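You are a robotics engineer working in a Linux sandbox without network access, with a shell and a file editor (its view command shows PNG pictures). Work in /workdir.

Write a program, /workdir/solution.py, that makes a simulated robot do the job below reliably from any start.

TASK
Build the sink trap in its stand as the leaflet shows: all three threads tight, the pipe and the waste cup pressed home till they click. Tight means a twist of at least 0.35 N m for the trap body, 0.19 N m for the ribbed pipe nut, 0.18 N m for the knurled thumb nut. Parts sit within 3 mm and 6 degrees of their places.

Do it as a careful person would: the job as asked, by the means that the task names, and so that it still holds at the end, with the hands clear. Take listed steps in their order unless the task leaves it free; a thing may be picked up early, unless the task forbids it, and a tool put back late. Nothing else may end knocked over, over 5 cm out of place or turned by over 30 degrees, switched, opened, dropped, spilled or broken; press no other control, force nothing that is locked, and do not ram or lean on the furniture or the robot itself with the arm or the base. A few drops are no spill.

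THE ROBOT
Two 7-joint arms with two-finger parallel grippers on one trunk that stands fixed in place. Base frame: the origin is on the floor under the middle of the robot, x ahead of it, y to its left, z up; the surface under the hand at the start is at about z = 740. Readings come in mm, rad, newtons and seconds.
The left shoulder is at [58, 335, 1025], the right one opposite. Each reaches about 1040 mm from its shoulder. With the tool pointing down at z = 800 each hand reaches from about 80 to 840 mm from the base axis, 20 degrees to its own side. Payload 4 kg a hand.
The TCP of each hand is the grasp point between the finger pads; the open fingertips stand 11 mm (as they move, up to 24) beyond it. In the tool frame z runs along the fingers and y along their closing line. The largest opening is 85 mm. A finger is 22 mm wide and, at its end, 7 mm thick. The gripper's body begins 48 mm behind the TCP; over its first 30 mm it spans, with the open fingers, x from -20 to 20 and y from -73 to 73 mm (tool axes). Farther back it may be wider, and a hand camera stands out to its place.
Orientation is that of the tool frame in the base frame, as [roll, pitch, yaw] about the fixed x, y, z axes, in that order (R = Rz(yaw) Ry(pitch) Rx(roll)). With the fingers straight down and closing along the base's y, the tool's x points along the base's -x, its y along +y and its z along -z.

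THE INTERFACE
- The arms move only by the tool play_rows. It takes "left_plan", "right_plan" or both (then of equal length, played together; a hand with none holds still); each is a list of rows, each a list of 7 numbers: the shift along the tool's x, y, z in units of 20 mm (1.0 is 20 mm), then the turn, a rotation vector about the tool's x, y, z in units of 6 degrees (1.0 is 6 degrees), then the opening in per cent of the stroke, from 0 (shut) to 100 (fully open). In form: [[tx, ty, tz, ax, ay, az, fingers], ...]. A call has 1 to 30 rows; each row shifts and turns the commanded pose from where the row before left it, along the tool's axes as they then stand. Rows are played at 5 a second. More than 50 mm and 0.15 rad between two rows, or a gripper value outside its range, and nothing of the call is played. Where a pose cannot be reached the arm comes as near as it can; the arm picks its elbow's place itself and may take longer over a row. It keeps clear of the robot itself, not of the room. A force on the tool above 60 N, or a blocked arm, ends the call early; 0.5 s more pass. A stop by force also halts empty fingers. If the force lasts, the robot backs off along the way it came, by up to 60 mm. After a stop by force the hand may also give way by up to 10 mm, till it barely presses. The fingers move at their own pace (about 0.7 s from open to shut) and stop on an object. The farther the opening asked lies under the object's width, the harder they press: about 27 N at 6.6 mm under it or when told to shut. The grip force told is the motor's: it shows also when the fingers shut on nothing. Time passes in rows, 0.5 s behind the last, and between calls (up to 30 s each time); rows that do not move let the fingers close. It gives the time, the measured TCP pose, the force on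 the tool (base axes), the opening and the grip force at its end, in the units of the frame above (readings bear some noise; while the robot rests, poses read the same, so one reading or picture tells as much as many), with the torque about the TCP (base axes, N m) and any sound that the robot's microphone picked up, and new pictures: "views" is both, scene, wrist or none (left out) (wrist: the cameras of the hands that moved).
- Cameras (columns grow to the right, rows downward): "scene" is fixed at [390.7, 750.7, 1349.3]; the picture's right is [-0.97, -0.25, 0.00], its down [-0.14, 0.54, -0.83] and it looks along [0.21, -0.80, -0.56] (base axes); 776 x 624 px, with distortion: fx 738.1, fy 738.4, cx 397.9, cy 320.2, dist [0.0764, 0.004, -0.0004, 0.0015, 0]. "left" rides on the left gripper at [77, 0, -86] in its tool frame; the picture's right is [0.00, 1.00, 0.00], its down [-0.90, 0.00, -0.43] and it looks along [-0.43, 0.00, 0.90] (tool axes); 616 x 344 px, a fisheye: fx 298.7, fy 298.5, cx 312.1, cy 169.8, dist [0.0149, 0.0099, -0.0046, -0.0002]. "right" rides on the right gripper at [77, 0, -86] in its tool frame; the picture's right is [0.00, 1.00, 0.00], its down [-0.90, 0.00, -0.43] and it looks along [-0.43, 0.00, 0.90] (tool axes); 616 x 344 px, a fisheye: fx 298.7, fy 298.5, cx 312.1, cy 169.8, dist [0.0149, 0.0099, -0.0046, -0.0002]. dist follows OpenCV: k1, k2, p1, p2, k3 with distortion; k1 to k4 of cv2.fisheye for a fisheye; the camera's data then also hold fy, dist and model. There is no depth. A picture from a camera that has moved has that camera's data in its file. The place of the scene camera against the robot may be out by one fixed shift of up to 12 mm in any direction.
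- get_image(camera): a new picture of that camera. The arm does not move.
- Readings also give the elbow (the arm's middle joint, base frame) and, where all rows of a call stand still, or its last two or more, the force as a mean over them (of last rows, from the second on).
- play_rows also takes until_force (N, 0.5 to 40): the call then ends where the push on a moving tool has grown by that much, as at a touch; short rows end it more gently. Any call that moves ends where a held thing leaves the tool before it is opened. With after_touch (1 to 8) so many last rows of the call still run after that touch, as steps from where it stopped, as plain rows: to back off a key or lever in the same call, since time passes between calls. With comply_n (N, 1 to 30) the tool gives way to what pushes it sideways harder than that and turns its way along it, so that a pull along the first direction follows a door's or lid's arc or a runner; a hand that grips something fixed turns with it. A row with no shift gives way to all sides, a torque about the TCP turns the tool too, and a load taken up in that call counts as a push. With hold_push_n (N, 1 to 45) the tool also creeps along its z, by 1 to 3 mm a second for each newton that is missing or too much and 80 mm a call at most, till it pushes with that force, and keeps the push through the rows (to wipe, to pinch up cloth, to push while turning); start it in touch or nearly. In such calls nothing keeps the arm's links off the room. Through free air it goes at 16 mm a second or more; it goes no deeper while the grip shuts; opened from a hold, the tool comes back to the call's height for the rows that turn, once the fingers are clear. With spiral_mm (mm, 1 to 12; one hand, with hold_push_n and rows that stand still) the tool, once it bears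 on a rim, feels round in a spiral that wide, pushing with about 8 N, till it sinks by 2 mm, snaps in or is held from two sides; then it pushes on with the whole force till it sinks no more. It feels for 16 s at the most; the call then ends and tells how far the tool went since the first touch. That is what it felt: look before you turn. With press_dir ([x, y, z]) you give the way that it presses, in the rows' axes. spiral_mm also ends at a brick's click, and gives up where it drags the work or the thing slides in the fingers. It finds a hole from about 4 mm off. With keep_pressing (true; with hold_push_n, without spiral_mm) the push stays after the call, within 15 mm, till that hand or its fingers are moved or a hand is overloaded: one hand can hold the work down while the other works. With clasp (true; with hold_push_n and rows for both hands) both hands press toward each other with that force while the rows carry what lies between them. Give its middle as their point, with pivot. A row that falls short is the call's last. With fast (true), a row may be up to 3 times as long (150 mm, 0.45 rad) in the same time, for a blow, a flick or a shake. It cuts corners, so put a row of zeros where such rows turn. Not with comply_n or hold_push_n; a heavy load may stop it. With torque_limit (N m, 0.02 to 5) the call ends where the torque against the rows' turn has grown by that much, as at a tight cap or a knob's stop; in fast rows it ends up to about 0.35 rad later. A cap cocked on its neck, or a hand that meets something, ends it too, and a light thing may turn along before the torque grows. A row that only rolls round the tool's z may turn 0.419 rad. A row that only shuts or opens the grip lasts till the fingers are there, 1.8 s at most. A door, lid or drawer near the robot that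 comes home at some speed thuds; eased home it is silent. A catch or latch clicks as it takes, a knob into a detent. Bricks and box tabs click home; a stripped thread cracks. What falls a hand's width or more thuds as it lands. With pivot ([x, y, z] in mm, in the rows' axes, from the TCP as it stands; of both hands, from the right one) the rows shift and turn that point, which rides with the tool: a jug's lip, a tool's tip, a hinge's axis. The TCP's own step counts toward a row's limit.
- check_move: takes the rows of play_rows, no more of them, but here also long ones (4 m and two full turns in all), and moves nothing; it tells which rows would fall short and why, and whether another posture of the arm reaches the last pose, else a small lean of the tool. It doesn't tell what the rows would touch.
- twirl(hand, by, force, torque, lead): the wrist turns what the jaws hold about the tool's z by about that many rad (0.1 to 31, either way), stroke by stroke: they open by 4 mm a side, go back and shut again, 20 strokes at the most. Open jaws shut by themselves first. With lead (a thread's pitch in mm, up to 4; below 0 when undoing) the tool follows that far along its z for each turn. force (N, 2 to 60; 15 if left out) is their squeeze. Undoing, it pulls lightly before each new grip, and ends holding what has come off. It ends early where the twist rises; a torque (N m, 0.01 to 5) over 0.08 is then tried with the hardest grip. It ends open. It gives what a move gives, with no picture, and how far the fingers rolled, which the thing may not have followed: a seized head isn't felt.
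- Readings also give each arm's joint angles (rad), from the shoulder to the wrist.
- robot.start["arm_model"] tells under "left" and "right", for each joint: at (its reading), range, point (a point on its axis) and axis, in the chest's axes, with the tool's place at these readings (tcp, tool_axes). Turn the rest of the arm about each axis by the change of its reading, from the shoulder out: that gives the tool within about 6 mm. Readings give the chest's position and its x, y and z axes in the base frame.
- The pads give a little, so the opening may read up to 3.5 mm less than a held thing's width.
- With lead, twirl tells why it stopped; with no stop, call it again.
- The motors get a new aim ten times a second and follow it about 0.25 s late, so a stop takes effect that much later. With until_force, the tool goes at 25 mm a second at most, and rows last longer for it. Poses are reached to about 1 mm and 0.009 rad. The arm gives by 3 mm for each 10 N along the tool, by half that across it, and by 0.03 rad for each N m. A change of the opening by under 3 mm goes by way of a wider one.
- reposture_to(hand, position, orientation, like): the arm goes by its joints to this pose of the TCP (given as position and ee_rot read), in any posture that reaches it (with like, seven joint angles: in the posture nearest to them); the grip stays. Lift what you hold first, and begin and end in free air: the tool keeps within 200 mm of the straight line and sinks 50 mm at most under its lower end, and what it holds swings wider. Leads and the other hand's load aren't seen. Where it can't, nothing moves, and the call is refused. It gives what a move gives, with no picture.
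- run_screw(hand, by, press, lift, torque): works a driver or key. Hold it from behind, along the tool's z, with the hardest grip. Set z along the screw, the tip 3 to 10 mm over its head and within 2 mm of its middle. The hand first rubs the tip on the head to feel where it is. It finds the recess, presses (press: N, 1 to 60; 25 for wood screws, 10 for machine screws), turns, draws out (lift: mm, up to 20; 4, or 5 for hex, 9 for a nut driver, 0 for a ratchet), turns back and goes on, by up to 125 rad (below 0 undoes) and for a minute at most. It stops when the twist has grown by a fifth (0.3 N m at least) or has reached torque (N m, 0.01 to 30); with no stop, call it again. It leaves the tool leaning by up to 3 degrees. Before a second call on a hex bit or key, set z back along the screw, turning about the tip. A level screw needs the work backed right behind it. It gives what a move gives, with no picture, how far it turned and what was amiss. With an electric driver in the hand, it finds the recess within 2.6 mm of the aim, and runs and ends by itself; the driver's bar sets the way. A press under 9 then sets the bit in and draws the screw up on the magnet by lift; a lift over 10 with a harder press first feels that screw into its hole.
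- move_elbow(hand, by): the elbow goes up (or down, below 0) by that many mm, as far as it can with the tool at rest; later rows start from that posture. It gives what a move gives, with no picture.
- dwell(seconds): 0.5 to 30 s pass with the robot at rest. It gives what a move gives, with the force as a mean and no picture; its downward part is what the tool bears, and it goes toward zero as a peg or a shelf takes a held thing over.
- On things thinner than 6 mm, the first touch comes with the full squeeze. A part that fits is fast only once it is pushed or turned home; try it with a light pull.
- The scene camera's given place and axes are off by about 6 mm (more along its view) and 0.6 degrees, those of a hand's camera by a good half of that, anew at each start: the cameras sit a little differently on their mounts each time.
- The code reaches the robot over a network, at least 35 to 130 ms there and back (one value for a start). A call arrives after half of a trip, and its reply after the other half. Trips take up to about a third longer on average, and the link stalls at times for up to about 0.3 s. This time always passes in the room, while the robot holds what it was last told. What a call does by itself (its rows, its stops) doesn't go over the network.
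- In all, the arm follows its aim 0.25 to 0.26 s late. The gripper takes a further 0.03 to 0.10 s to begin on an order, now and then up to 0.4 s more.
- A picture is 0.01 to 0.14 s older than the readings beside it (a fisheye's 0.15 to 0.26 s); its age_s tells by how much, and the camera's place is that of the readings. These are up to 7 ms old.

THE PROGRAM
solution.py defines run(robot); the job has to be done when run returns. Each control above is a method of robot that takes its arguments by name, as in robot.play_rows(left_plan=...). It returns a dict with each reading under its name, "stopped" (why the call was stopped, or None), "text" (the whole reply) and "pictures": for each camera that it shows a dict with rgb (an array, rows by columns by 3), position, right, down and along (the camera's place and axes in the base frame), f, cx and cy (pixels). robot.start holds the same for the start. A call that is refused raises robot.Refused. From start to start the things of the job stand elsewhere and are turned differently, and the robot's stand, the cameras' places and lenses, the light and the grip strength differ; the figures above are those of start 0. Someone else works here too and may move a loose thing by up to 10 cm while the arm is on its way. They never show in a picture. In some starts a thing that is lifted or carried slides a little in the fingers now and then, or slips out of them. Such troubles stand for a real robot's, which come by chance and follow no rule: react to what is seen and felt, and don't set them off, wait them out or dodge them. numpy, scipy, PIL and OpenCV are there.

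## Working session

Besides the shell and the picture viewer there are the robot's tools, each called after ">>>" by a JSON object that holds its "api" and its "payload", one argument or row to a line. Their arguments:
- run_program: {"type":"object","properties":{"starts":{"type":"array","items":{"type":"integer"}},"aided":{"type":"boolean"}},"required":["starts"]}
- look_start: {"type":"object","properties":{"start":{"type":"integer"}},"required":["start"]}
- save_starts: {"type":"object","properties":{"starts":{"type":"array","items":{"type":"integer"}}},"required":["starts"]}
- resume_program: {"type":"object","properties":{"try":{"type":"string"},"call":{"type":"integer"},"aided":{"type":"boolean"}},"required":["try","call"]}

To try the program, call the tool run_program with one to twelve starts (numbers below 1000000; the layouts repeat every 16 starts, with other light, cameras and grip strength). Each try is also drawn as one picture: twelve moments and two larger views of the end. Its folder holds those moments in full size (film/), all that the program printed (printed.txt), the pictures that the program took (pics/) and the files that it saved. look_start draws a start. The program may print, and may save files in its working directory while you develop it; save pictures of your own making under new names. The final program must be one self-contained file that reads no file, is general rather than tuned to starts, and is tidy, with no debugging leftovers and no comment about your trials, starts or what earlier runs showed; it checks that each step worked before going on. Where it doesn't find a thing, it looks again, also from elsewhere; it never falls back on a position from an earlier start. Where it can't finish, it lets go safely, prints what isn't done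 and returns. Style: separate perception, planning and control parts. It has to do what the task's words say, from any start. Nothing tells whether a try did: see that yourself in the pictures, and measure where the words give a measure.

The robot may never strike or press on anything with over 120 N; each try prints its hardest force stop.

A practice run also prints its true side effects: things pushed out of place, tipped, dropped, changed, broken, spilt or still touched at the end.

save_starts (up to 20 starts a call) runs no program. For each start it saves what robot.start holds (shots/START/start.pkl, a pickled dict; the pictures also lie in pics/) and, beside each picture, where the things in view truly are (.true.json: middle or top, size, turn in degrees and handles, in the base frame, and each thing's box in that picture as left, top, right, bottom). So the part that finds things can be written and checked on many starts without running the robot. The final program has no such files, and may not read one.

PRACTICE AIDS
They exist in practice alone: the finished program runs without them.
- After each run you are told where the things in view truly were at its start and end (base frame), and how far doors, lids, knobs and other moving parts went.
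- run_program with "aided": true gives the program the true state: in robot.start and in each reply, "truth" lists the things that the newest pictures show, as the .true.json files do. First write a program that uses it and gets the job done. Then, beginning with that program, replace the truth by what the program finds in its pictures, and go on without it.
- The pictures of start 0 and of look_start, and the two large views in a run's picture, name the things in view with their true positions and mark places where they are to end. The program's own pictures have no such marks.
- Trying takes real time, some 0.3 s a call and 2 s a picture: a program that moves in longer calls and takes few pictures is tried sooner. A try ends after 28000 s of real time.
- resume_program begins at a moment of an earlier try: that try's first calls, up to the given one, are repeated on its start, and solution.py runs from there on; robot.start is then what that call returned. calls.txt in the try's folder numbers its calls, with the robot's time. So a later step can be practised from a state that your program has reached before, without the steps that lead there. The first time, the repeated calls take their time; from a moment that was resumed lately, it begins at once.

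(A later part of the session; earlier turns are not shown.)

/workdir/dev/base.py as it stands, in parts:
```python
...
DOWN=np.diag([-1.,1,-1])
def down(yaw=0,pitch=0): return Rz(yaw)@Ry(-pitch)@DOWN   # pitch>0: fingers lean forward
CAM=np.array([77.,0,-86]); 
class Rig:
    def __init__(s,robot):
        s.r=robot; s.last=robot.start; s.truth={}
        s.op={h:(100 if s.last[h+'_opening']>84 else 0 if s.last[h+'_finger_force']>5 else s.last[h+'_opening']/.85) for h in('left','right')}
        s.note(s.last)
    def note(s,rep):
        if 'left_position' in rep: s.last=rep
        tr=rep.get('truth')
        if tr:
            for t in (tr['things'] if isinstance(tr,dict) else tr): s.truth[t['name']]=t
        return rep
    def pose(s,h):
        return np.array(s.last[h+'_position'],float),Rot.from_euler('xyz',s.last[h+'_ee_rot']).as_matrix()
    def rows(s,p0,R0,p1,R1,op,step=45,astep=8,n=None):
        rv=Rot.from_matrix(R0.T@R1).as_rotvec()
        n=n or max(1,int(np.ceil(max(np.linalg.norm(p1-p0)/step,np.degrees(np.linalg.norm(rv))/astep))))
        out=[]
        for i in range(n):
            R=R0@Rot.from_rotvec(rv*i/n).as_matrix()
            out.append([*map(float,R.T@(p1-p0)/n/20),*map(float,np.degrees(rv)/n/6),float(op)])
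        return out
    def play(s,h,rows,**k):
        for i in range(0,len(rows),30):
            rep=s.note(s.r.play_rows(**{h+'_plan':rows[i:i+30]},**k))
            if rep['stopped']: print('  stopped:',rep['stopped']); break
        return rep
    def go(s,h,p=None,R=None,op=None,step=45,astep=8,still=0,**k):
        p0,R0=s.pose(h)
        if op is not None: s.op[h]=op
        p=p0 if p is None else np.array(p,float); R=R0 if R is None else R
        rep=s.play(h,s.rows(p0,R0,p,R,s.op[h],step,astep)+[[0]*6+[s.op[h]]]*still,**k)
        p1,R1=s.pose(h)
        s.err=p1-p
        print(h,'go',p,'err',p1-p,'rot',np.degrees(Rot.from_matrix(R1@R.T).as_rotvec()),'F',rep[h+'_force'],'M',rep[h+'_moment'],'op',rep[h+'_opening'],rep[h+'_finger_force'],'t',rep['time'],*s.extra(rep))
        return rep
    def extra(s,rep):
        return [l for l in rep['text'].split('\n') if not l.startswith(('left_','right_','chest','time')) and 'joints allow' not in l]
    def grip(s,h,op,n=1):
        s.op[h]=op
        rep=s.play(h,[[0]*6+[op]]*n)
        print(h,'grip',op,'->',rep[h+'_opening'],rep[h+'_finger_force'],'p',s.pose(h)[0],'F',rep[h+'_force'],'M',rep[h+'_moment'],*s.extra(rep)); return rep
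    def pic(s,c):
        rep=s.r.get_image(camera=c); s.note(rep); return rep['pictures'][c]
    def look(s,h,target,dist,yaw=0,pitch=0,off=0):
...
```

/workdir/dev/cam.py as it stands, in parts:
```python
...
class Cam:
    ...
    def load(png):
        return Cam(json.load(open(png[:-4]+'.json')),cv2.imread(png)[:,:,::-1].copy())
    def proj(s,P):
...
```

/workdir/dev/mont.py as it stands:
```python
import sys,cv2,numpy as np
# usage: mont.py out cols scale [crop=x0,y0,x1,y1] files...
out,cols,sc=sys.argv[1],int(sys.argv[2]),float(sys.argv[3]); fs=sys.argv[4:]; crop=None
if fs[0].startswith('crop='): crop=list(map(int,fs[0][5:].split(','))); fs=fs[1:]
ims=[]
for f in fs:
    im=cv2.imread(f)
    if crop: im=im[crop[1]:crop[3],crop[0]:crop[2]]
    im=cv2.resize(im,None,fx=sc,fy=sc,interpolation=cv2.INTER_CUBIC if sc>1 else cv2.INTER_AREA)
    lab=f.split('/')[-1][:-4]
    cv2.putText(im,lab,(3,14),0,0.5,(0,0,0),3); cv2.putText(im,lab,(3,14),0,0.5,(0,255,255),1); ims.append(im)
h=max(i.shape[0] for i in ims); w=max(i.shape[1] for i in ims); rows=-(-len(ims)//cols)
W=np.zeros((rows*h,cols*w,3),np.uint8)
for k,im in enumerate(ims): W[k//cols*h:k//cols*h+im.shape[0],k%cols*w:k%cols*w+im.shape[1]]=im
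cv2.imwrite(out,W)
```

View /workdir/w/b.png

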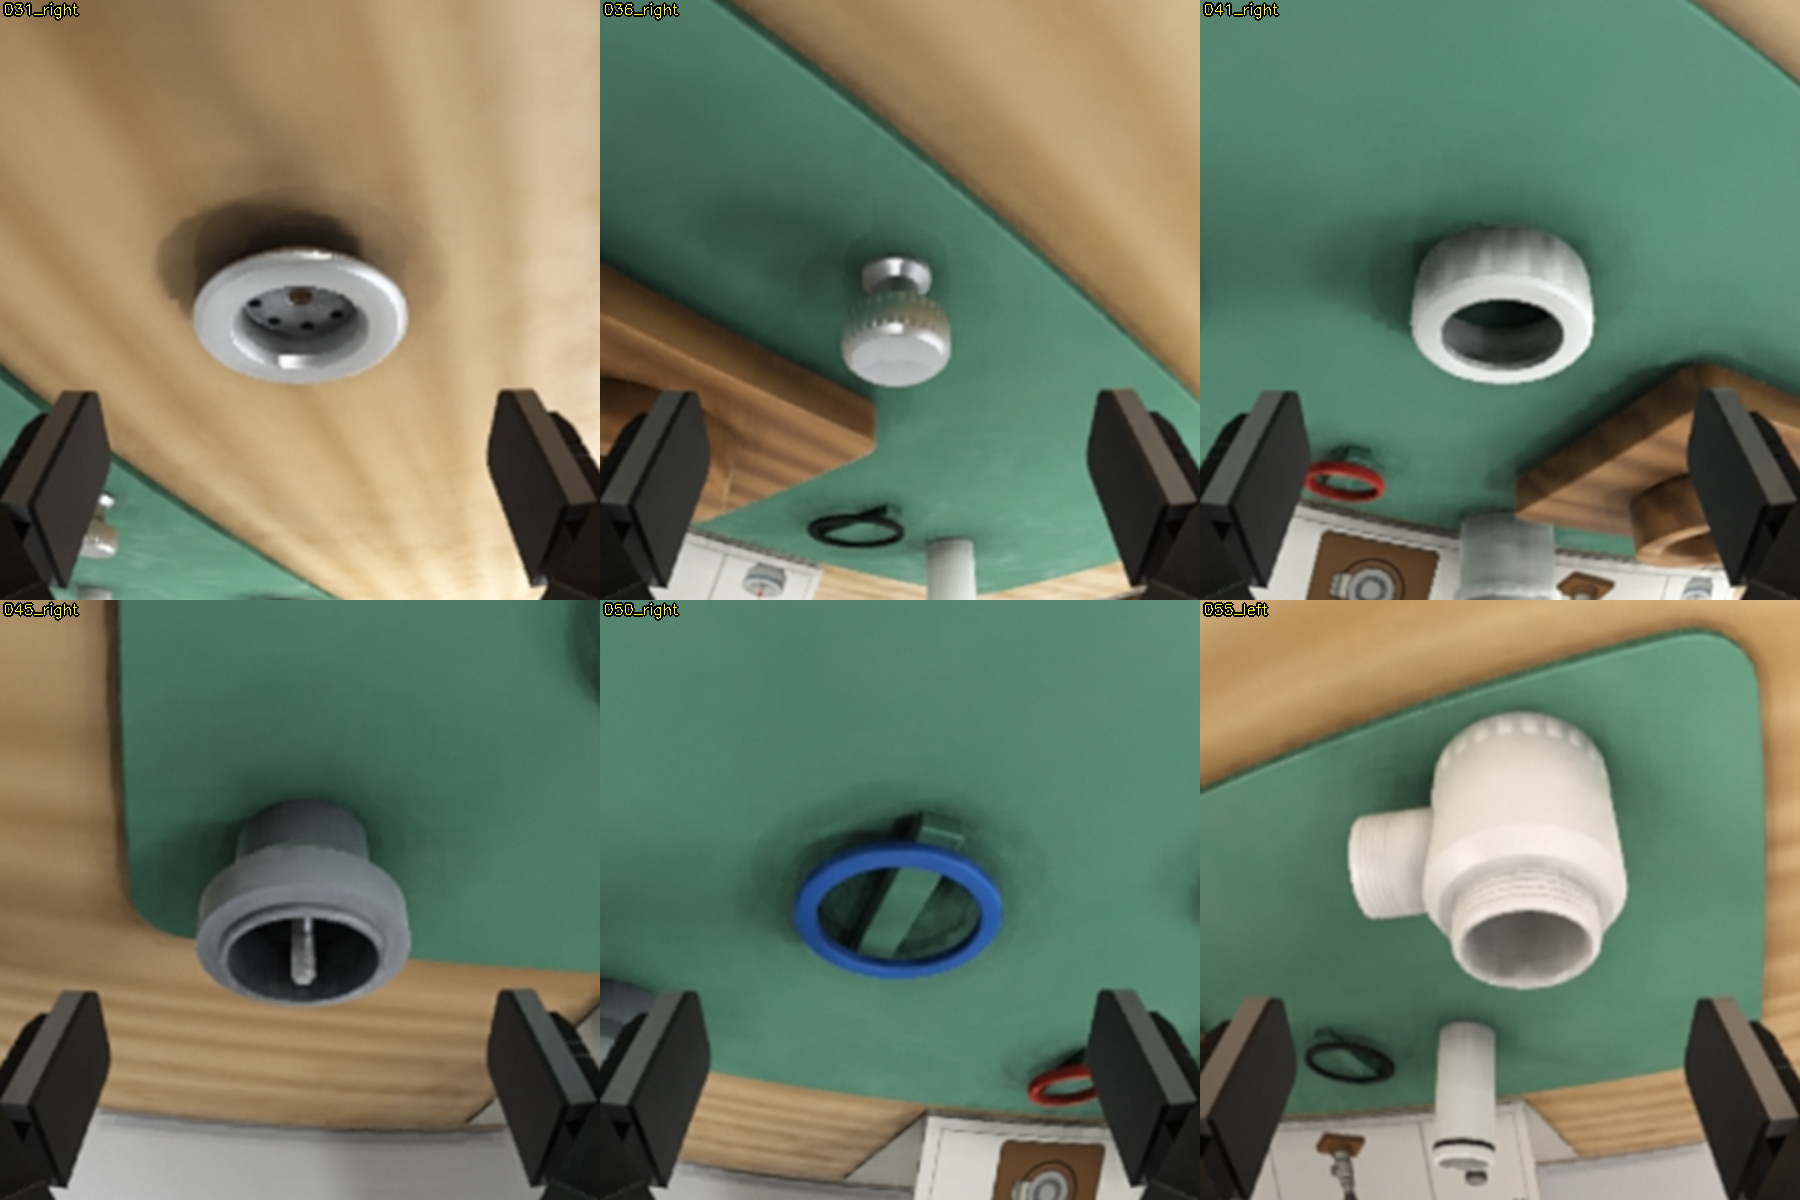

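```bash
cd /workdir; python3 - <<'E'
s=open('dev/base.py').read()
s=s.replace("        s.note(s.last)\n","        s.note(s.last); s.cmd={h:s.pose(h) for h in('left','right')}\n")
s=s.replace("""        p0,R0=s.pose(h)
        if op""","""        p0,R0=s.cmd[h]
        if op""")
s=s.replace("""        s.err=p1-p
        print(h,'go',p,'err',p1-p,""","""        s.err=p1-p
        s.cmd[h]=(p1,R1) if (rep['stopped'] or np.linalg.norm(p1-p)>4 or k.get('hold_push_n') or k.get('comply_n')) else (p,R)
        if s.v or k or rep['stopped'] or s.extra(rep): print(h[0],'at',p1,'err',p1-p,""")
s=s.replace("class Rig:\n","def tip(w): return 11+57.15*(np.sqrt(1-((w/2-5)/57.15)**2)-0.7546)\nclass Rig:\n    v=False\n")
s+='''    def fine(s,h,p,R=None,n=2):
        p=np.array(p,float); R=s.cmd[h][1] if R is None else R
        s.go(h,p,R,still=1)
        for i in range(n):
            e=p-s.pose(h)[0]
            if np.linalg.norm(e[:2])<.45: break
            s.go(h,s.cmd[h][0]+e*.8,R)
    def show(s,*names):
        for n in names:
            t=s.truth[n]; print('   T',n,t['centre'],t['yaw'],t['tilt'],t['foot_top_z'])
    def c(s,n): return np.array(s.truth[n]['centre'],float)
    def over(s,h,xy,R=None,z=1000,op=None):
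        p=s.cmd[h][0]; s.go(h,[p[0],p[1],max(z,p[2])]) if p[2]<z-1 else None
        s.go(h,[xy[0],xy[1],z],R,op=op)
    def pick(s,h,xy,tipz,w,R=None,z=900,sq=0):
        R=down() if R is None else R
        s.over(h,xy,R,z,op=min(100,(w+16)/.85)); s.go(h,[xy[0],xy[1],tipz+tip(w)+25],R); s.fine(h,[xy[0],xy[1],tipz+tip(w)],R); s.grip(h,sq)
        s.go(h,[xy[0],xy[1],z],R)
    def dn(s,h,dz,f,step=2,**k):
        return s.go(h,s.cmd[h][0]-[0,0,dz],step=step,until_force=f,**k)
    def raw(s,h,rows,**k):
        rep=s.play(h,rows,**k); s.cmd[h]=s.pose(h); s.op[h]=rows[-1][6]; s.say(h,rep); return rep
    def say(s,h,rep):
        p,R=s.pose(h); print(h[0],'at',p,'ypr',Rot.from_matrix(R@DOWN).as_euler('zyx',degrees=True),'F',rep[h+'_force'],'M',rep[h+'_moment'],'op',rep[h+'_opening'],rep[h+'_finger_force'],'j7',rep[h+'_joint angles'][6],'t',rep['time'],*s.extra(rep))
    def tw(s,h,**k):
        rep=s.note(s.r.twirl(hand=h,**k)); s.cmd[h]=s.pose(h); s.op[h]=min(100,rep[h+'_opening']/.85); s.say(h,rep); return rep
'''
open('dev/base.py','w').write(s)
E
cat > dev/e3.py <<'E'
def run(robot):
    g=Rig(robot)
    h='left'
    g.go('right',[450,-350,1050])
    g.go(h,[680,250,850],down())
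    for op in (100,70,45,0):
        g.go(h,[680,250,747+tip(op*.85)+6],op=op); g.grip(h,op); g.dn(h,12,3,step=1); print(tip(g.last[h+'_opening'])); g.go(h,[680,250,790])
    b=g.c('trap bowl'); S=g.c('trap stand')
    g.pick(h,b,747+38,59)
    g.pic(h)
    g.over(h,S,z=900); g.fine(h,[S[0],S[1],860]); g.pic(h)
    g.dn(h,60,10); g.pic('scene'); g.show('trap bowl','trap stand')
    g.raw(h,[[0]*6+[0]]*3)
    g.raw(h,[[0,0,0,0,0,-.5,0]]*10,torque_limit=.3); g.pic('scene'); g.show('trap bowl','trap stand')
    g.raw(h,[[0,0,0,0,0,0,0]]*10,hold_push_n=30); g.pic('scene'); g.show('trap bowl','trap stand')
    g.raw(h,[[0,0,0,0,0,-.5,0]]*10,torque_limit=.3); g.pic('scene'); g.show('trap bowl','trap stand')
    g.grip(h,90); g.go(h,[S[0],S[1],900]); g.pic(h); g.show('trap bowl','trap stand')
E
cat > dev/pr.sh <<'E'
d=$(ls -d /workdir/runs/* | tail -1); echo $d; cut -c1-${1:-330} $d/printed.txt
E
cat dev/base.py dev/e3.py > solution.py
```

```text
(no output)
```

>>> {"api": "run_program", "payload": {
  "starts": [11],
  "aided": true
}}

```text
start 11: the program ran to its end; ended at 53 s after 44 calls; force stops 0; side effects: none; picture: runs/005_start11/film.png
truly, at the start (base frame, mm): trap stand middle [526.0, 17.0, 769.0], turned -110.0 degrees; trap bowl middle [570.0, 227.0, 778.0], turned -16.0 degrees; bowl seal middle [655.0, 170.0, 756.0], turned -90.0 degrees; pipe seal middle [695.0, -140.0, 757.0], turned -90.0 degrees; sink gasket middle [600.0, -260.0, 756.0], turned -90.0 degrees; steel waste flange middle [461.0, -322.0, 754.0], turned -160.0 degrees; trap body middle [623.0, 380.0, 781.0], turned -116.0 degrees; inlet pipe middle [705.0, 92.0, 786.0], turned -176.0 degrees; ribbed pipe nut middle [763.0, -271.0, 756.0], turned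 -30.0 degrees; waste cup middle [606.0, -356.0, 771.0], turned -157.0 degrees; knurled thumb nut middle [659.0, -203.0, 762.0], turned 100.0 degrees; green drying board middle [605.0, 10.0, 747.0], turned -90.0 degrees
truly, at the end (base frame, mm): trap stand middle [526.0, 17.0, 769.0], turned -110.0 degrees; trap bowl middle [527.0, 17.0, 798.0], turned 24.0 degrees; bowl seal middle [655.0, 170.0, 756.0], turned -90.0 degrees; pipe seal middle [695.0, -140.0, 757.0], turned -90.0 degrees; sink gasket middle [600.0, -260.0, 756.0], turned -90.0 degrees; steel waste flange middle [461.0, -322.0, 754.0], turned -160.0 degrees; trap body middle [623.0, 380.0, 781.0], turned -116.0 degrees; inlet pipe middle [705.0, 92.0, 786.0], turned -176.0 degrees; ribbed pipe nut middle [763.0, -271.0, 756.0], turned -30.0 degrees; waste cup middle [606.0, -356.0, 771.0], turned -157.0 degrees; knurled thumb nut middle [659.0, -203.0, 762.0], turned 100.0 degrees; green drying board middle [605.0, 10.0, 747.0], turned -90.0 degrees; sink trap leaflet middle [884.0, 26.0, 873.0], turned -92.0 degrees
 p [679.5 250.5 777.8] F [0.0, -0.3, 0.1] M [-0.04, -0.02, 0.0]
  stopped: stopped in row 9 (left hand): the force on the tool changed by as much as was asked; the commanded pose now lies on the row's line, as far along as the tool got
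l at [680.9 250.5 770.8] err [0.9  0.5  4.99] rot [-0.07 -0.   -0.  ] F [-0.1, 0.8, 0.8] M [0.04, -0.01, -0.02] op 0.2 31.0 t 22.2 stopped in row 9 (left hand): the force on the tool changed by as much as was asked; the commanded pose now lies on the row's line, as far along as the tool got
24.814161280283194
left grip 0 -> 58.5 40.4 p [569.9 226.7 805.4] F [-0.7, 0.3, 1.9] M [-0.02, 0.04, -0.02]
  stopped: stopped in row 22 (left hand): the force on the tool changed by as much as was asked; the commanded pose now lies on the row's line, as far along as the tool got
l at [526.2  17.2 825.1] err [ 0.68 -0.76 25.5 ] rot [-0.09  0.29  0.09] F [-0.9, -1.3, 1.2] M [-0.05, -0.03, -0.01] op 58.5 40.5 t 42.0 stopped in row 22 (left hand): the force on the tool changed by as much as was asked; the commanded pose now lies on the row's line, as far along as the tool got
   T trap bowl [526.0, 17.0, 798.0] -15.0 0 [767.0, 829.0]
   T trap stand [526.0, 17.0, 769.0] -110.0 0 [747.0, 791.0]
l at [525.9  17.6 825.1] ypr [-0.02  0.29 -0.21] F [-0.9, -1.8, -0.8] M [-0.1, 0.02, -0.02] op 58.5 39.7 j7 2.124 t 43.2
l at [525.9  17.5 825.3] ypr [29.77  0.24 -0.03] F [0.2, -2.4, -0.5] M [-0.1, -0.02, -0.03] op 58.5 40.0 j7 1.676 t 45.8
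   T trap bowl [526.0, 18.0, 798.0] 14.0 0 [767.0, 830.0]
   T trap stand [526.0, 17.0, 769.0] -110.0 0 [747.0, 791.0]
l at [527.5  17.1 811.5] ypr [29.71 -0.35 -0.04] F [-4.3, 2.5, 21.7] M [0.0, 0.05, -0.05] op 57.6 39.1 j7 1.663 t 48.4
   T trap bowl [526.0, 17.0, 798.0] 18.0 0 [767.0, 829.0]
   T trap stand [526.0, 17.0, 769.0] -110.0 0 [747.0, 791.0]
  stopped: stopped in row 3 (left hand): the torque grew by the amount asked; the commanded pose is now the measured one
l at [527.4  18.6 810.9] ypr [35.9  -0.15  0.08] F [-1.2, 0.2, 0.8] M [0.01, -0.03, 0.04] op 57.6 37.5 j7 1.573 t 49.8 stopped in row 3 (left hand): the torque grew by the amount asked; the commanded pose is now the measured one
   T trap bowl [526.0, 18.0, 798.0] 24.0 0 [767.0, 829.0]
   T trap stand [526.0, 17.0, 769.0] -110.0 0 [747.0, 791.0]
left grip 90 -> 76.5 0.1 p [527.9  17.5 810.6] F [0.7, 0.6, 0.2] M [0.01, 0.01, 0.0]
   T trap bowl [527.0, 17.0, 798.0] 24.0 0 [767.0, 829.0]
   T trap stand [526.0, 17.0, 769.0] -110.0 0 [747.0, 791.0]
```

```bash
cd /workdir; sh dev/pr.sh 140 | grep -v stopped: | head -13; d=$(ls -d runs/* | tail -1); ls $d/pics/*.png; python3 dev/mont.py w/b.png 3 1 $(ls $d/pics/*left.png | grep -v 000_)
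```

```text
/workdir/runs/005_start11
left grip 100 -> 85.1 0.0 p [680.5 251.1 766.8] F [0.5, 0.3, -0.4] M [0.03, 0.04, -0.01]
l at [680.  249.3 757.9] err [ 0.  -0.7  5.9] rot [-0.02  0.   -0.03] F [-0.1, -0.1, 0.0] M [-0.02, 0.0, 0.0] op 85.1 0.3 t 7.7 stopped in r
10.957321149601528
left grip 70 -> 59.3 0.0 p [681.3 251.4 772.7] F [0.3, -0.1, -0.3] M [-0.02, -0.03, -0.01]
l at [680.9 249.7 765.8] err [ 0.9  -0.3   5.41] rot [0. 0. 0.] F [0.4, -0.7, -0.2] M [0.0, -0.02, 0.02] op 59.3 0.6 t 12.9 stopped in row 9
19.435253905987054
left grip 45 -> 38.5 0.0 p [678.7 249.6 776. ] F [0.0, -0.8, 0.0] M [0.01, -0.06, 0.0]
l at [678.3 250.2 769.8] err [-1.7   0.2   5.55] rot [ 0.   -0.11  0.13] F [-0.9, 0.6, 0.1] M [0.03, -0.01, 0.02] op 38.5 0.0 t 17.5 stopped
23.219528465926025
left grip 0 -> 0.2 29.8 p [679.5 250.5 777.8] F [0.0, -0.3, 0.1] M [-0.04, -0.02, 0.0]
l at [680.9 250.5 770.8] err [0.9  0.5  4.99] rot [-0.07 -0.   -0.  ] F [-0.1, 0.8, 0.8] M [0.04, -0.01, -0.02] op 0.2 31.0 t 22.2 stopped i
24.814161280283194
runs/005_start11/pics/000_left.png
runs/005_start11/pics/000_right.png
runs/005_start11/pics/000_scene.png
runs/005_start11/pics/032_left.png
runs/005_start11/pics/038_left.png
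runs/005_start11/pics/041_scene.png
runs/005_start11/pics/044_scene.png
runs/005_start11/pics/046_scene.png
runs/005_start11/pics/048_scene.png
runs/005_start11/pics/051_left.png
```

View /workdir/w/b.png

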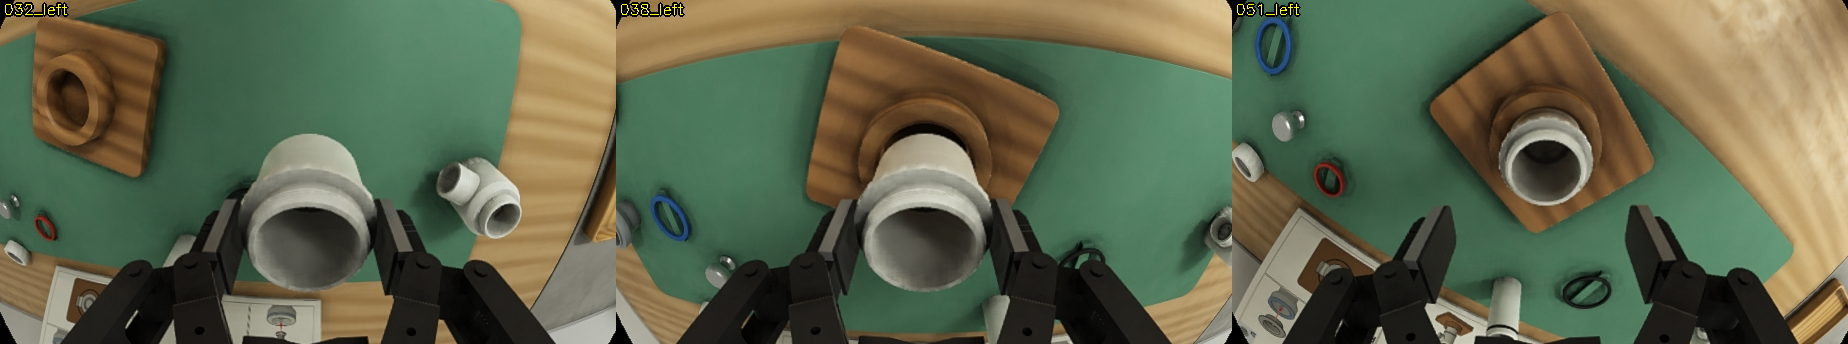

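```bash
cd /workdir; cat > dev/handgeo.py <<'E'
import sys,pickle; sys.path.insert(0,'dev')
from cam import *
from scipy.spatial.transform import Rotation as Rot
outs=[]
for i,h,plane in ((0,'left','xz'),(7,'left','xz'),(6,'left','yz'),(13,'left','xz')):
    s=pickle.load(open(f'shots/{i}/start.pkl','rb')); c=Cam(s['pictures']['scene'])
    p=np.array(s[h+'_position']); R=Rot.from_euler('xyz',s[h+'_ee_rot']).as_matrix()
    print(i,(c.p-p)@R)
    a=np.arange(-130,130,.4); z=np.arange(-330,40,.4); A,Z=np.meshgrid(a,z)
    P=np.stack([A,0*A,Z] if plane=='xz' else [0*A,A,Z],-1)@R.T+p
    uv=c.proj(P).astype(np.float32); im=cv2.remap(c.rgb[:,:,::-1],uv[...,0],uv[...,1],cv2.INTER_CUBIC)
    im=(255*(im/255.)**.6).astype(np.uint8)
    for x in range(-120,121,40): cv2.line(im,(int((x+130)/.4),0),(int((x+130)/.4),2000),(0,200,0),1); cv2.putText(im,str(x),(int((x+130)/.4),12),0,.45,(0,0,255))
    for x in range(-320,41,40): cv2.line(im,(0,int((x+330)/.4)),(2000,int((x+330)/.4)),(0,200,0),1); cv2.putText(im,str(x),(0,int((x+330)/.4)),0,.45,(0,0,255))
    outs.append(im)
cv2.imwrite('w/a.png',np.hstack(outs[:3]))
E
python3 dev/handgeo.py
```

```text
0 [  26.82717488  557.53244131 -264.53047004]
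7 [  66.74024739  589.48591464 -484.34944598]
6 [ 394.31761116  138.87345956 -439.18238098]
13 [ 180.92673556 -292.10528808 -741.41904955]
```

View /workdir/w/a.png

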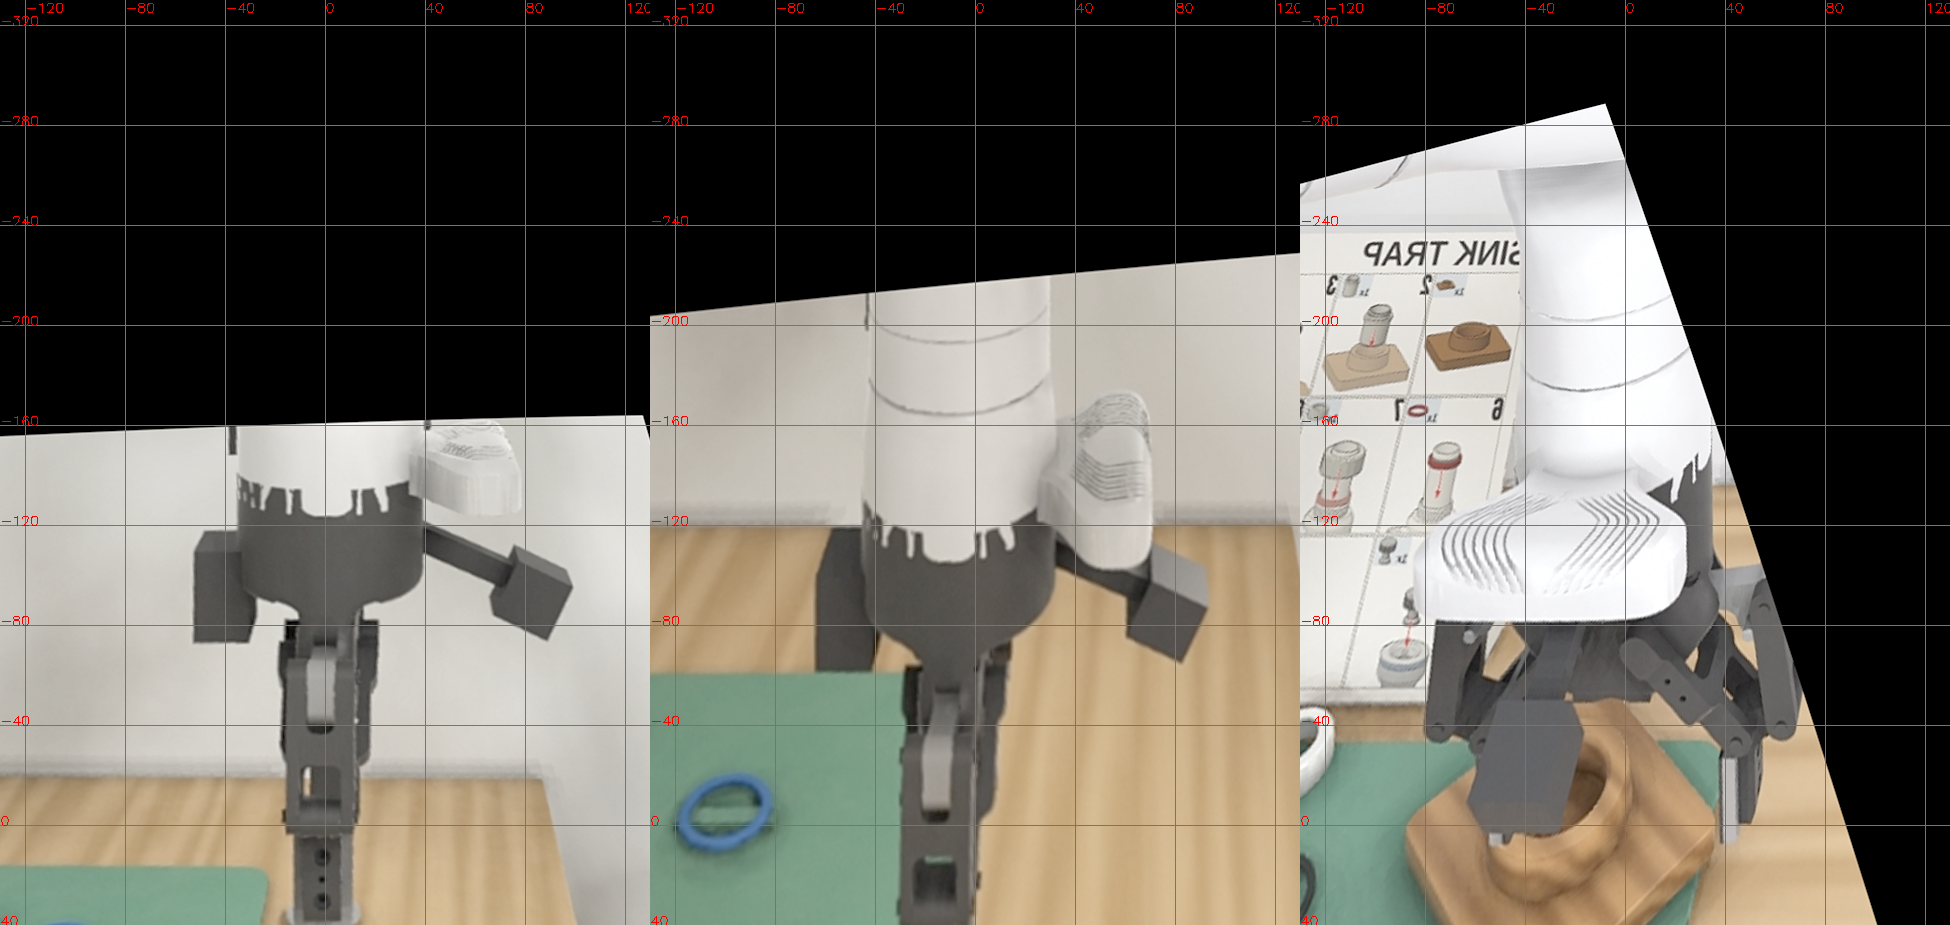

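```bash
cd /workdir; tail -3 runs/005_start11/calls.txt; python3 - <<'E'
s=open('dev/base.py').read()
s=s.replace("return 11+57.15","return 10.6+57.15").replace("if rep['stopped']: print('  stopped:',rep['stopped']); break","if rep['stopped']: break")
s=s.replace("return [l for l in","return [l.split('; the commanded')[0].replace('the force on the tool changed by as much as was asked','FORCE') for l in")
open('dev/base.py','w').write(s)
E
cat > dev/e4.py <<'E'
def run(robot):
    g=Rig(robot)
    h='left'; g.pic('scene'); g.pic('left')
    S=np.array([526.3,17.3]); b=g.c('bowl seal')
    g.pick(h,b,750,58,sq=58)
    g.pic(h); g.show('bowl seal')
    g.over(h,S,z=900); g.fine(h,[S[0],S[1],829+20+4]); g.pic(h); g.show('bowl seal')
    g.dn(h,25,3,step=1); g.pic(h); g.show('bowl seal')
    g.grip(h,80); g.go(h,[S[0],S[1],900]); g.pic(h); g.show('bowl seal','trap bowl')
    t=g.truth['trap body']; b=g.c('trap body'); a=np.radians(t['yaw']); b=b[:2]-10.5*np.array([np.cos(a),np.sin(a)])
    R=down(t['yaw']+180)
    g.pick(h,b,747+30,56,R,z=940); g.pic(h); g.show('trap body')
    g.over(h,S,R,z=940); g.fine(h,[S[0],S[1],829+50+5]); g.pic(h); g.show('trap body')
    g.dn(h,25,6,step=1); g.pic(h); g.show('trap body','trap bowl','bowl seal')
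    for i in range(4):
        g.raw(h,[[0,0,0,0,0,2,0]]*5,hold_push_n=6); g.pic(h); g.show('trap body','trap bowl')
E
cat dev/base.py dev/e4.py > solution.py
```

```text
42 51.0 s play_rows
43 52.8 s play_rows
44 52.8 s get_image
```

>>> {"api": "resume_program", "payload": {
  "try": "005_start11",
  "call": 50,
  "aided": true
}}

```text
refused: call: 1 to 44 in that try
```

>>> {"api": "resume_program", "payload": {
  "try": "005_start11",
  "call": 43,
  "aided": true
}}

```text
start 11: the program ran to its end; ended at 95 s after 43 calls; force stops 0; side effects: trap body is still touched; picture: runs/006_start11/film.png
truly, at the start (base frame, mm): trap stand middle [526.0, 17.0, 769.0], turned -110.0 degrees; trap bowl middle [570.0, 227.0, 778.0], turned -16.0 degrees; bowl seal middle [655.0, 170.0, 756.0], turned -90.0 degrees; pipe seal middle [695.0, -140.0, 757.0], turned -90.0 degrees; sink gasket middle [600.0, -260.0, 756.0], turned -90.0 degrees; steel waste flange middle [461.0, -322.0, 754.0], turned -160.0 degrees; trap body middle [623.0, 380.0, 781.0], turned -116.0 degrees; inlet pipe middle [705.0, 92.0, 786.0], turned -176.0 degrees; ribbed pipe nut middle [763.0, -271.0, 756.0], turned -30.0 degrees; waste cup middle [606.0, -356.0, 771.0], turned -157.0 degrees; knurled thumb nut middle [659.0, -203.0, 762.0], turned 100.0 degrees; green drying board middle [605.0, 10.0, 747.0], turned -90.0 degrees
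truly, at the end (base frame, mm): trap stand middle [526.0, 16.0, 769.0], turned -111.0 degrees; trap bowl middle [529.0, 12.0, 821.0], turned -90.0 degrees; bowl seal middle [654.0, 125.0, 749.0], turned 90.0 degrees; pipe seal middle [695.0, -140.0, 757.0], turned -90.0 degrees; sink gasket middle [600.0, -260.0, 756.0], turned -90.0 degrees; steel waste flange middle [461.0, -322.0, 754.0], turned -160.0 degrees; trap body middle [525.0, 15.0, 885.0], turned 118.0 degrees; inlet pipe middle [705.0, 92.0, 786.0], turned -176.0 degrees; ribbed pipe nut middle [763.0, -271.0, 756.0], turned -30.0 degrees; waste cup middle [606.0, -356.0, 771.0], turned -157.0 degrees; knurled thumb nut middle [659.0, -203.0, 762.0], turned 100.0 degrees; green drying board middle [605.0, 10.0, 747.0], turned -90.0 degrees; sink trap leaflet middle [884.0, 26.0, 873.0], turned -92.0 degrees
owl seal [654.0, 173.0, 761.0] -90.0 21 [749.0, 773.0]
l at [528.8  14.3 896.7] err [ 2.5 -3.  -3.3] rot [ 0.61 -0.57  0.5 ] F [0.4, 0.3, 0.2] M [-0.02, 0.03, 0.02] op 49.1 0.0 t 63.6 heard: thud
   T bowl seal [654.0, 125.0, 749.0] 90.0 180 [747.0, 751.0]
l at [525.6  17.2 837.9] err [-1.18 -0.02 10.78] rot [-0.23  0.17 -0.12] F [0.0, 0.4, 1.2] M [-0.05, 0.02, -0.01] op 49.1 0.1 t 69.4 stopped in row 17 (left hand): FORCE
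   T bowl seal [654.0, 125.0, 749.0] 90.0 180 [747.0, 751.0]
left grip 80 -> 68.6 0.2 p [525.5  17.2 837.9] F [0.0, 0.1, 0.7] M [0.0, -0.01, 0.0]
   T bowl seal [654.0, 125.0, 749.0] 90.0 180 [747.0, 751.0]
   T trap bowl [527.0, 17.0, 798.0] 24.0 0 [767.0, 829.0]
left grip 0 -> 57.1 40.3 p [627.8 388.8 796.3] F [-0.1, -0.2, -0.7] M [-0.05, -0.02, 0.02]
   T trap body [625.0, 378.0, 921.0] -116.0 0 [887.0, 956.0]
   T trap body [521.0, 7.0, 869.0] -116.0 0 [835.0, 903.0]
l at [526.4  18.  877. ] err [-0.7   0.54 18.64] rot [-0.21 -0.04 -0.06] F [0.2, 0.2, -0.4] M [0.01, -0.02, 0.03] op 57.1 41.2 t 88.4 stopped in row 12 (left hand): FORCE
   T trap body [522.0, 8.0, 861.0] -116.0 0 [827.0, 896.0]
   T trap bowl [526.0, 17.0, 798.0] 24.0 0 [767.0, 829.0]
   T bowl seal [654.0, 125.0, 749.0] 90.0 180 [747.0, 751.0]
l at [527.   17.2 876.8] ypr [ 4.27  0.15 -0.28] F [-1.6, -1.0, 7.0] M [0.07, 0.08, 0.01] op 57.1 40.7 j7 2.1 t 90.6
   T trap body [516.0, 16.0, 861.0] -176.0 0 [827.0, 895.0]
   T trap bowl [526.0, 17.0, 798.0] -20.0 0 [767.0, 829.0]
l at [526.7  17.3 876.8] ypr [-55.78   0.3   -0.34] F [-1.5, -0.4, 4.6] M [0.05, 0.09, -0.01] op 57.1 40.5 j7 3.028 t 92.7
   T trap body [520.0, 27.0, 861.0] 124.0 0 [827.0, 895.0]
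   T trap bowl [526.0, 18.0, 798.0] -77.0 0 [767.0, 829.0]
l at [527.   18.5 879.9] ypr [-75.38   0.46   0.06] F [-0.5, 1.1, 2.5] M [0.31, 0.03, 0.01] op 55.7 37.7 j7 3.087 t 93.9 left hand out of reach, approached as far as the arm can: row 2 (row 2: joint 7 at its end (1 is at the shoulder); short by 0.0 mm and 0.087 rad)
   T trap body [525.0, 15.0, 885.0] 118.0 5 [847.0, 923.0]
   T trap bowl [529.0, 12.0, 821.0] -90.0 5 [786.0, 855.0]
l at [526.8  18.7 879.6] ypr [-75.32   0.26   0.17] F [-0.3, 0.5, -0.7] M [0.09, 0.02, 0.05] op 55.7 37.1 j7 3.065 t 94.8 left hand out of reach, approached as far as the arm can: row 1 (row 1: joint 7 at its end (1 is at the shoulder); short by 0.0 mm and 0.209 rad)
   T trap body [525.0, 15.0, 885.0] 118.0 5 [847.0, 923.0]
   T trap bowl [529.0, 12.0, 821.0] -90.0 5 [787.0, 855.0]
```

```bash
cd /workdir; sh dev/pr.sh 200 | head -5; d=$(ls -d runs/* | tail -1); python3 dev/mont.py w/b.png 4 1.4 crop=132,60,492,344 $(ls $d/pics/*left.png | grep -v 000_| tail -n +2)
```

```text
/workdir/runs/006_start11
left grip 58 -> 49.4 0.5 p [654.2 169.4 770.3] F [-0.1, 0.6, 0.8] M [-0.01, 0.02, 0.02]
   T bowl seal [654.0, 173.0, 761.0] -90.0 21 [749.0, 773.0]
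l at [528.8  14.3 896.7] err [ 2.5 -3.  -3.3] rot [ 0.61 -0.57  0.5 ] F [0.4, 0.3, 0.2] M [-0.02, 0.03, 0.02] op 49.1 0.0 t 63.6 heard: thud
   T bowl seal [654.0, 125.0, 749.0] 90.0 180 [747.0, 751.0]
```

View /workdir/w/b.png

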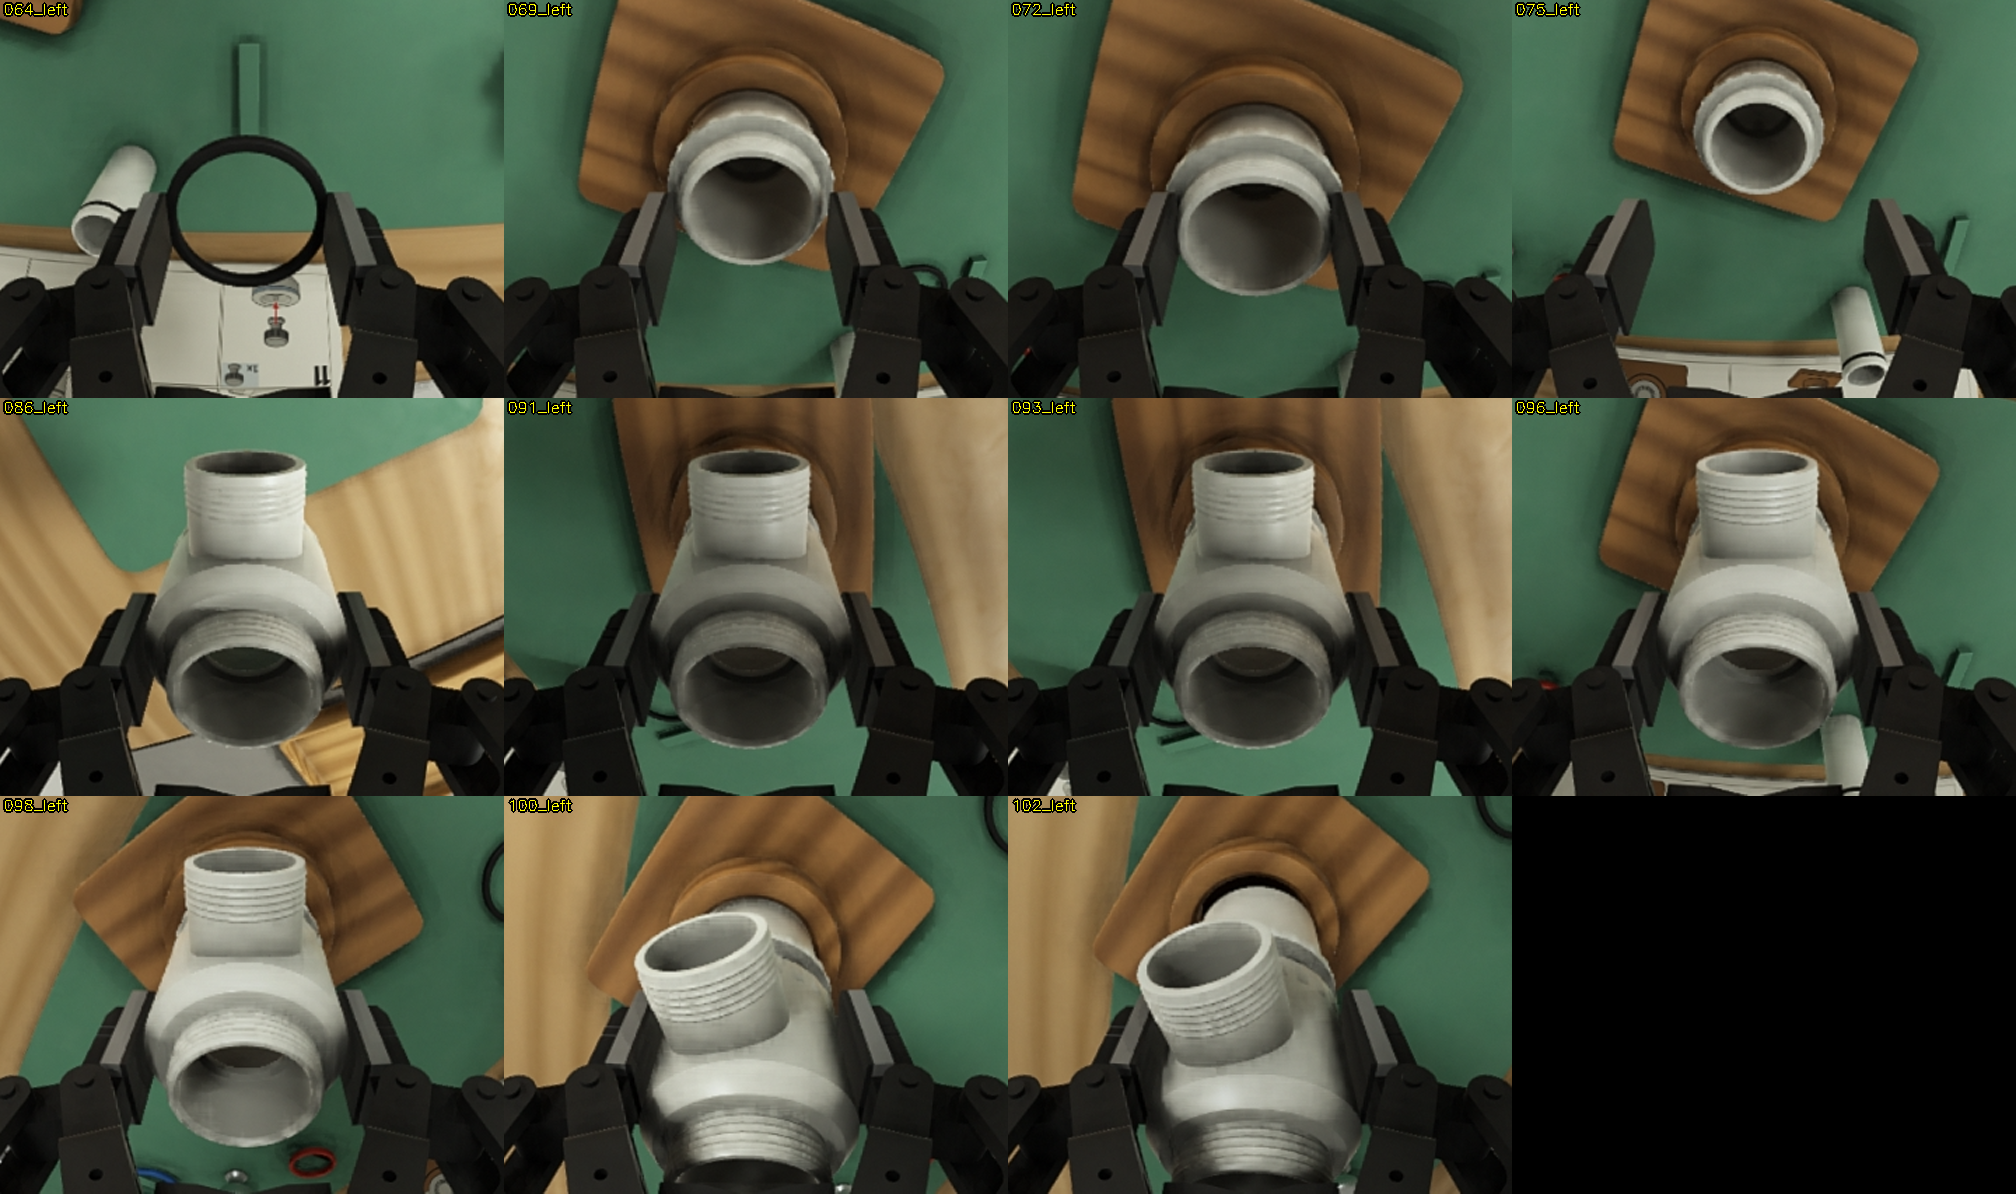

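```bash
cd /workdir; cat > dev/e5.py <<'E'
def run(robot):
    g=Rig(robot)
    h='left'; g.pic('left')
    b=g.c('bowl seal')
    g.over(h,b,down(),900,op=84); g.go(h,[b[0],b[1],790]); g.fine(h,[b[0],b[1],749+tip(58)]); g.pic(h)
    for w in (66,62.5,59,55.5,52):
        g.grip(h,w/.85,2); g.pic(h); g.show('bowl seal')
    g.go(h,[b[0],b[1],800],still=2); g.pic(h); g.show('bowl seal'); g.grip(h,0); g.pic(h); g.show('bowl seal')
    h='right'; g.pic(h)
    b=g.c('sink gasket')
    g.over(h,b,down(),900,op=84); g.go(h,[b[0],b[1],790]); g.fine(h,[b[0],b[1],749+tip(58)])
    g.grip(h,0); g.pic(h); g.show('sink gasket')
    g.go(h,[b[0],b[1],800],still=2); g.pic(h); g.show('sink gasket')
E
cat dev/base.py dev/e5.py > solution.py
```

```text
(no output)
```

>>> {"api": "resume_program", "payload": {
  "try": "005_start11",
  "call": 43,
  "aided": true
}}

```text
start 11: the program ran to its end; ended at 77 s after 31 calls; force stops 0; side effects: trap gasket is still touched; picture: runs/007_start11/film.png
truly, at the start (base frame, mm): trap stand middle [526.0, 17.0, 769.0], turned -110.0 degrees; trap bowl middle [570.0, 227.0, 778.0], turned -16.0 degrees; bowl seal middle [655.0, 170.0, 756.0], turned -90.0 degrees; pipe seal middle [695.0, -140.0, 757.0], turned -90.0 degrees; sink gasket middle [600.0, -260.0, 756.0], turned -90.0 degrees; steel waste flange middle [461.0, -322.0, 754.0], turned -160.0 degrees; trap body middle [623.0, 380.0, 781.0], turned -116.0 degrees; inlet pipe middle [705.0, 92.0, 786.0], turned -176.0 degrees; ribbed pipe nut middle [763.0, -271.0, 756.0], turned -30.0 degrees; waste cup middle [606.0, -356.0, 771.0], turned -157.0 degrees; knurled thumb nut middle [659.0, -203.0, 762.0], turned 100.0 degrees; green drying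 board middle [605.0, 10.0, 747.0], turned -90.0 degrees
truly, at the end (base frame, mm): trap stand middle [526.0, 17.0, 769.0], turned -110.0 degrees; trap bowl middle [527.0, 17.0, 798.0], turned 24.0 degrees; bowl seal middle [655.0, 169.0, 756.0], turned -90.0 degrees; pipe seal middle [695.0, -140.0, 757.0], turned -90.0 degrees; sink gasket middle [600.0, -259.0, 785.0], turned -90.0 degrees; steel waste flange middle [461.0, -322.0, 754.0], turned -160.0 degrees; trap body middle [623.0, 380.0, 781.0], turned -116.0 degrees; inlet pipe middle [705.0, 92.0, 786.0], turned -176.0 degrees; ribbed pipe nut middle [763.0, -271.0, 756.0], turned -30.0 degrees; waste cup middle [606.0, -356.0, 771.0], turned -157.0 degrees; knurled thumb nut middle [659.0, -203.0, 762.0], turned 100.0 degrees; green drying board middle [605.0, 10.0, 747.0], turned -90.0 degrees; sink trap leaflet middle [884.0, 26.0, 873.0], turned -92.0 degrees
left grip 77.64705882352942 -> 66.6 0.1 p [654.6 169.2 768. ] F [-0.2, 0.4, 0.6] M [-0.03, -0.01, -0.02]
   T bowl seal [655.0, 170.0, 756.0] -90.0 0 [754.0, 758.0]
left grip 73.52941176470588 -> 62.1 0.1 p [654.6 169.2 768. ] F [-1.3, 0.1, -0.2] M [-0.01, 0.02, 0.01]
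   T bowl seal [655.0, 170.0, 756.0] -90.0 0 [754.0, 758.0]
left grip 69.41176470588235 -> 59.6 0.0 p [654.6 169.2 768. ] F [0.5, -0.6, -0.1] M [0.0, 0.01, 0.01]
   T bowl seal [655.0, 170.0, 756.0] -90.0 0 [754.0, 758.0]
left grip 65.29411764705883 -> 56.1 0.1 p [654.6 169.2 768. ] F [-0.8, 0.0, -0.4] M [-0.06, 0.0, 0.0]
   T bowl seal [655.0, 169.0, 756.0] -90.0 0 [754.0, 759.0]
left grip 61.1764705882353 -> 52.0 1.1 p [654.6 169.2 768. ] F [0.4, -0.7, 0.5] M [0.02, -0.01, 0.01]
   T bowl seal [655.0, 169.0, 756.0] -90.0 0 [754.0, 759.0]
   T bowl seal [655.0, 170.0, 780.0] -90.0 0 [778.0, 783.0]
left grip 0 -> 0.3 32.0 p [654.7 169.7 800.6] F [0.1, 0.7, -0.4] M [-0.01, 0.0, 0.03]
   T bowl seal [655.0, 169.0, 756.0] -90.0 0 [754.0, 758.0]
right grip 0 -> 26.9 39.5 p [ 600.6 -259.8  770.7] F [-1.2, -0.6, 5.0] M [0.02, 0.01, 0.01]
   T sink gasket [600.0, -260.0, 756.0] -90.0 0 [754.0, 759.0]
   T sink gasket [600.0, -259.0, 785.0] -90.0 0 [782.0, 787.0]
```

```bash
cd /workdir; d=$(ls -d runs/* | tail -1); python3 dev/mont.py w/b.png 4 1.6 crop=182,90,442,290 $(ls $d/pics/*t.png | grep -v 000_| tail -n +2)
```

```text
(no output)
```

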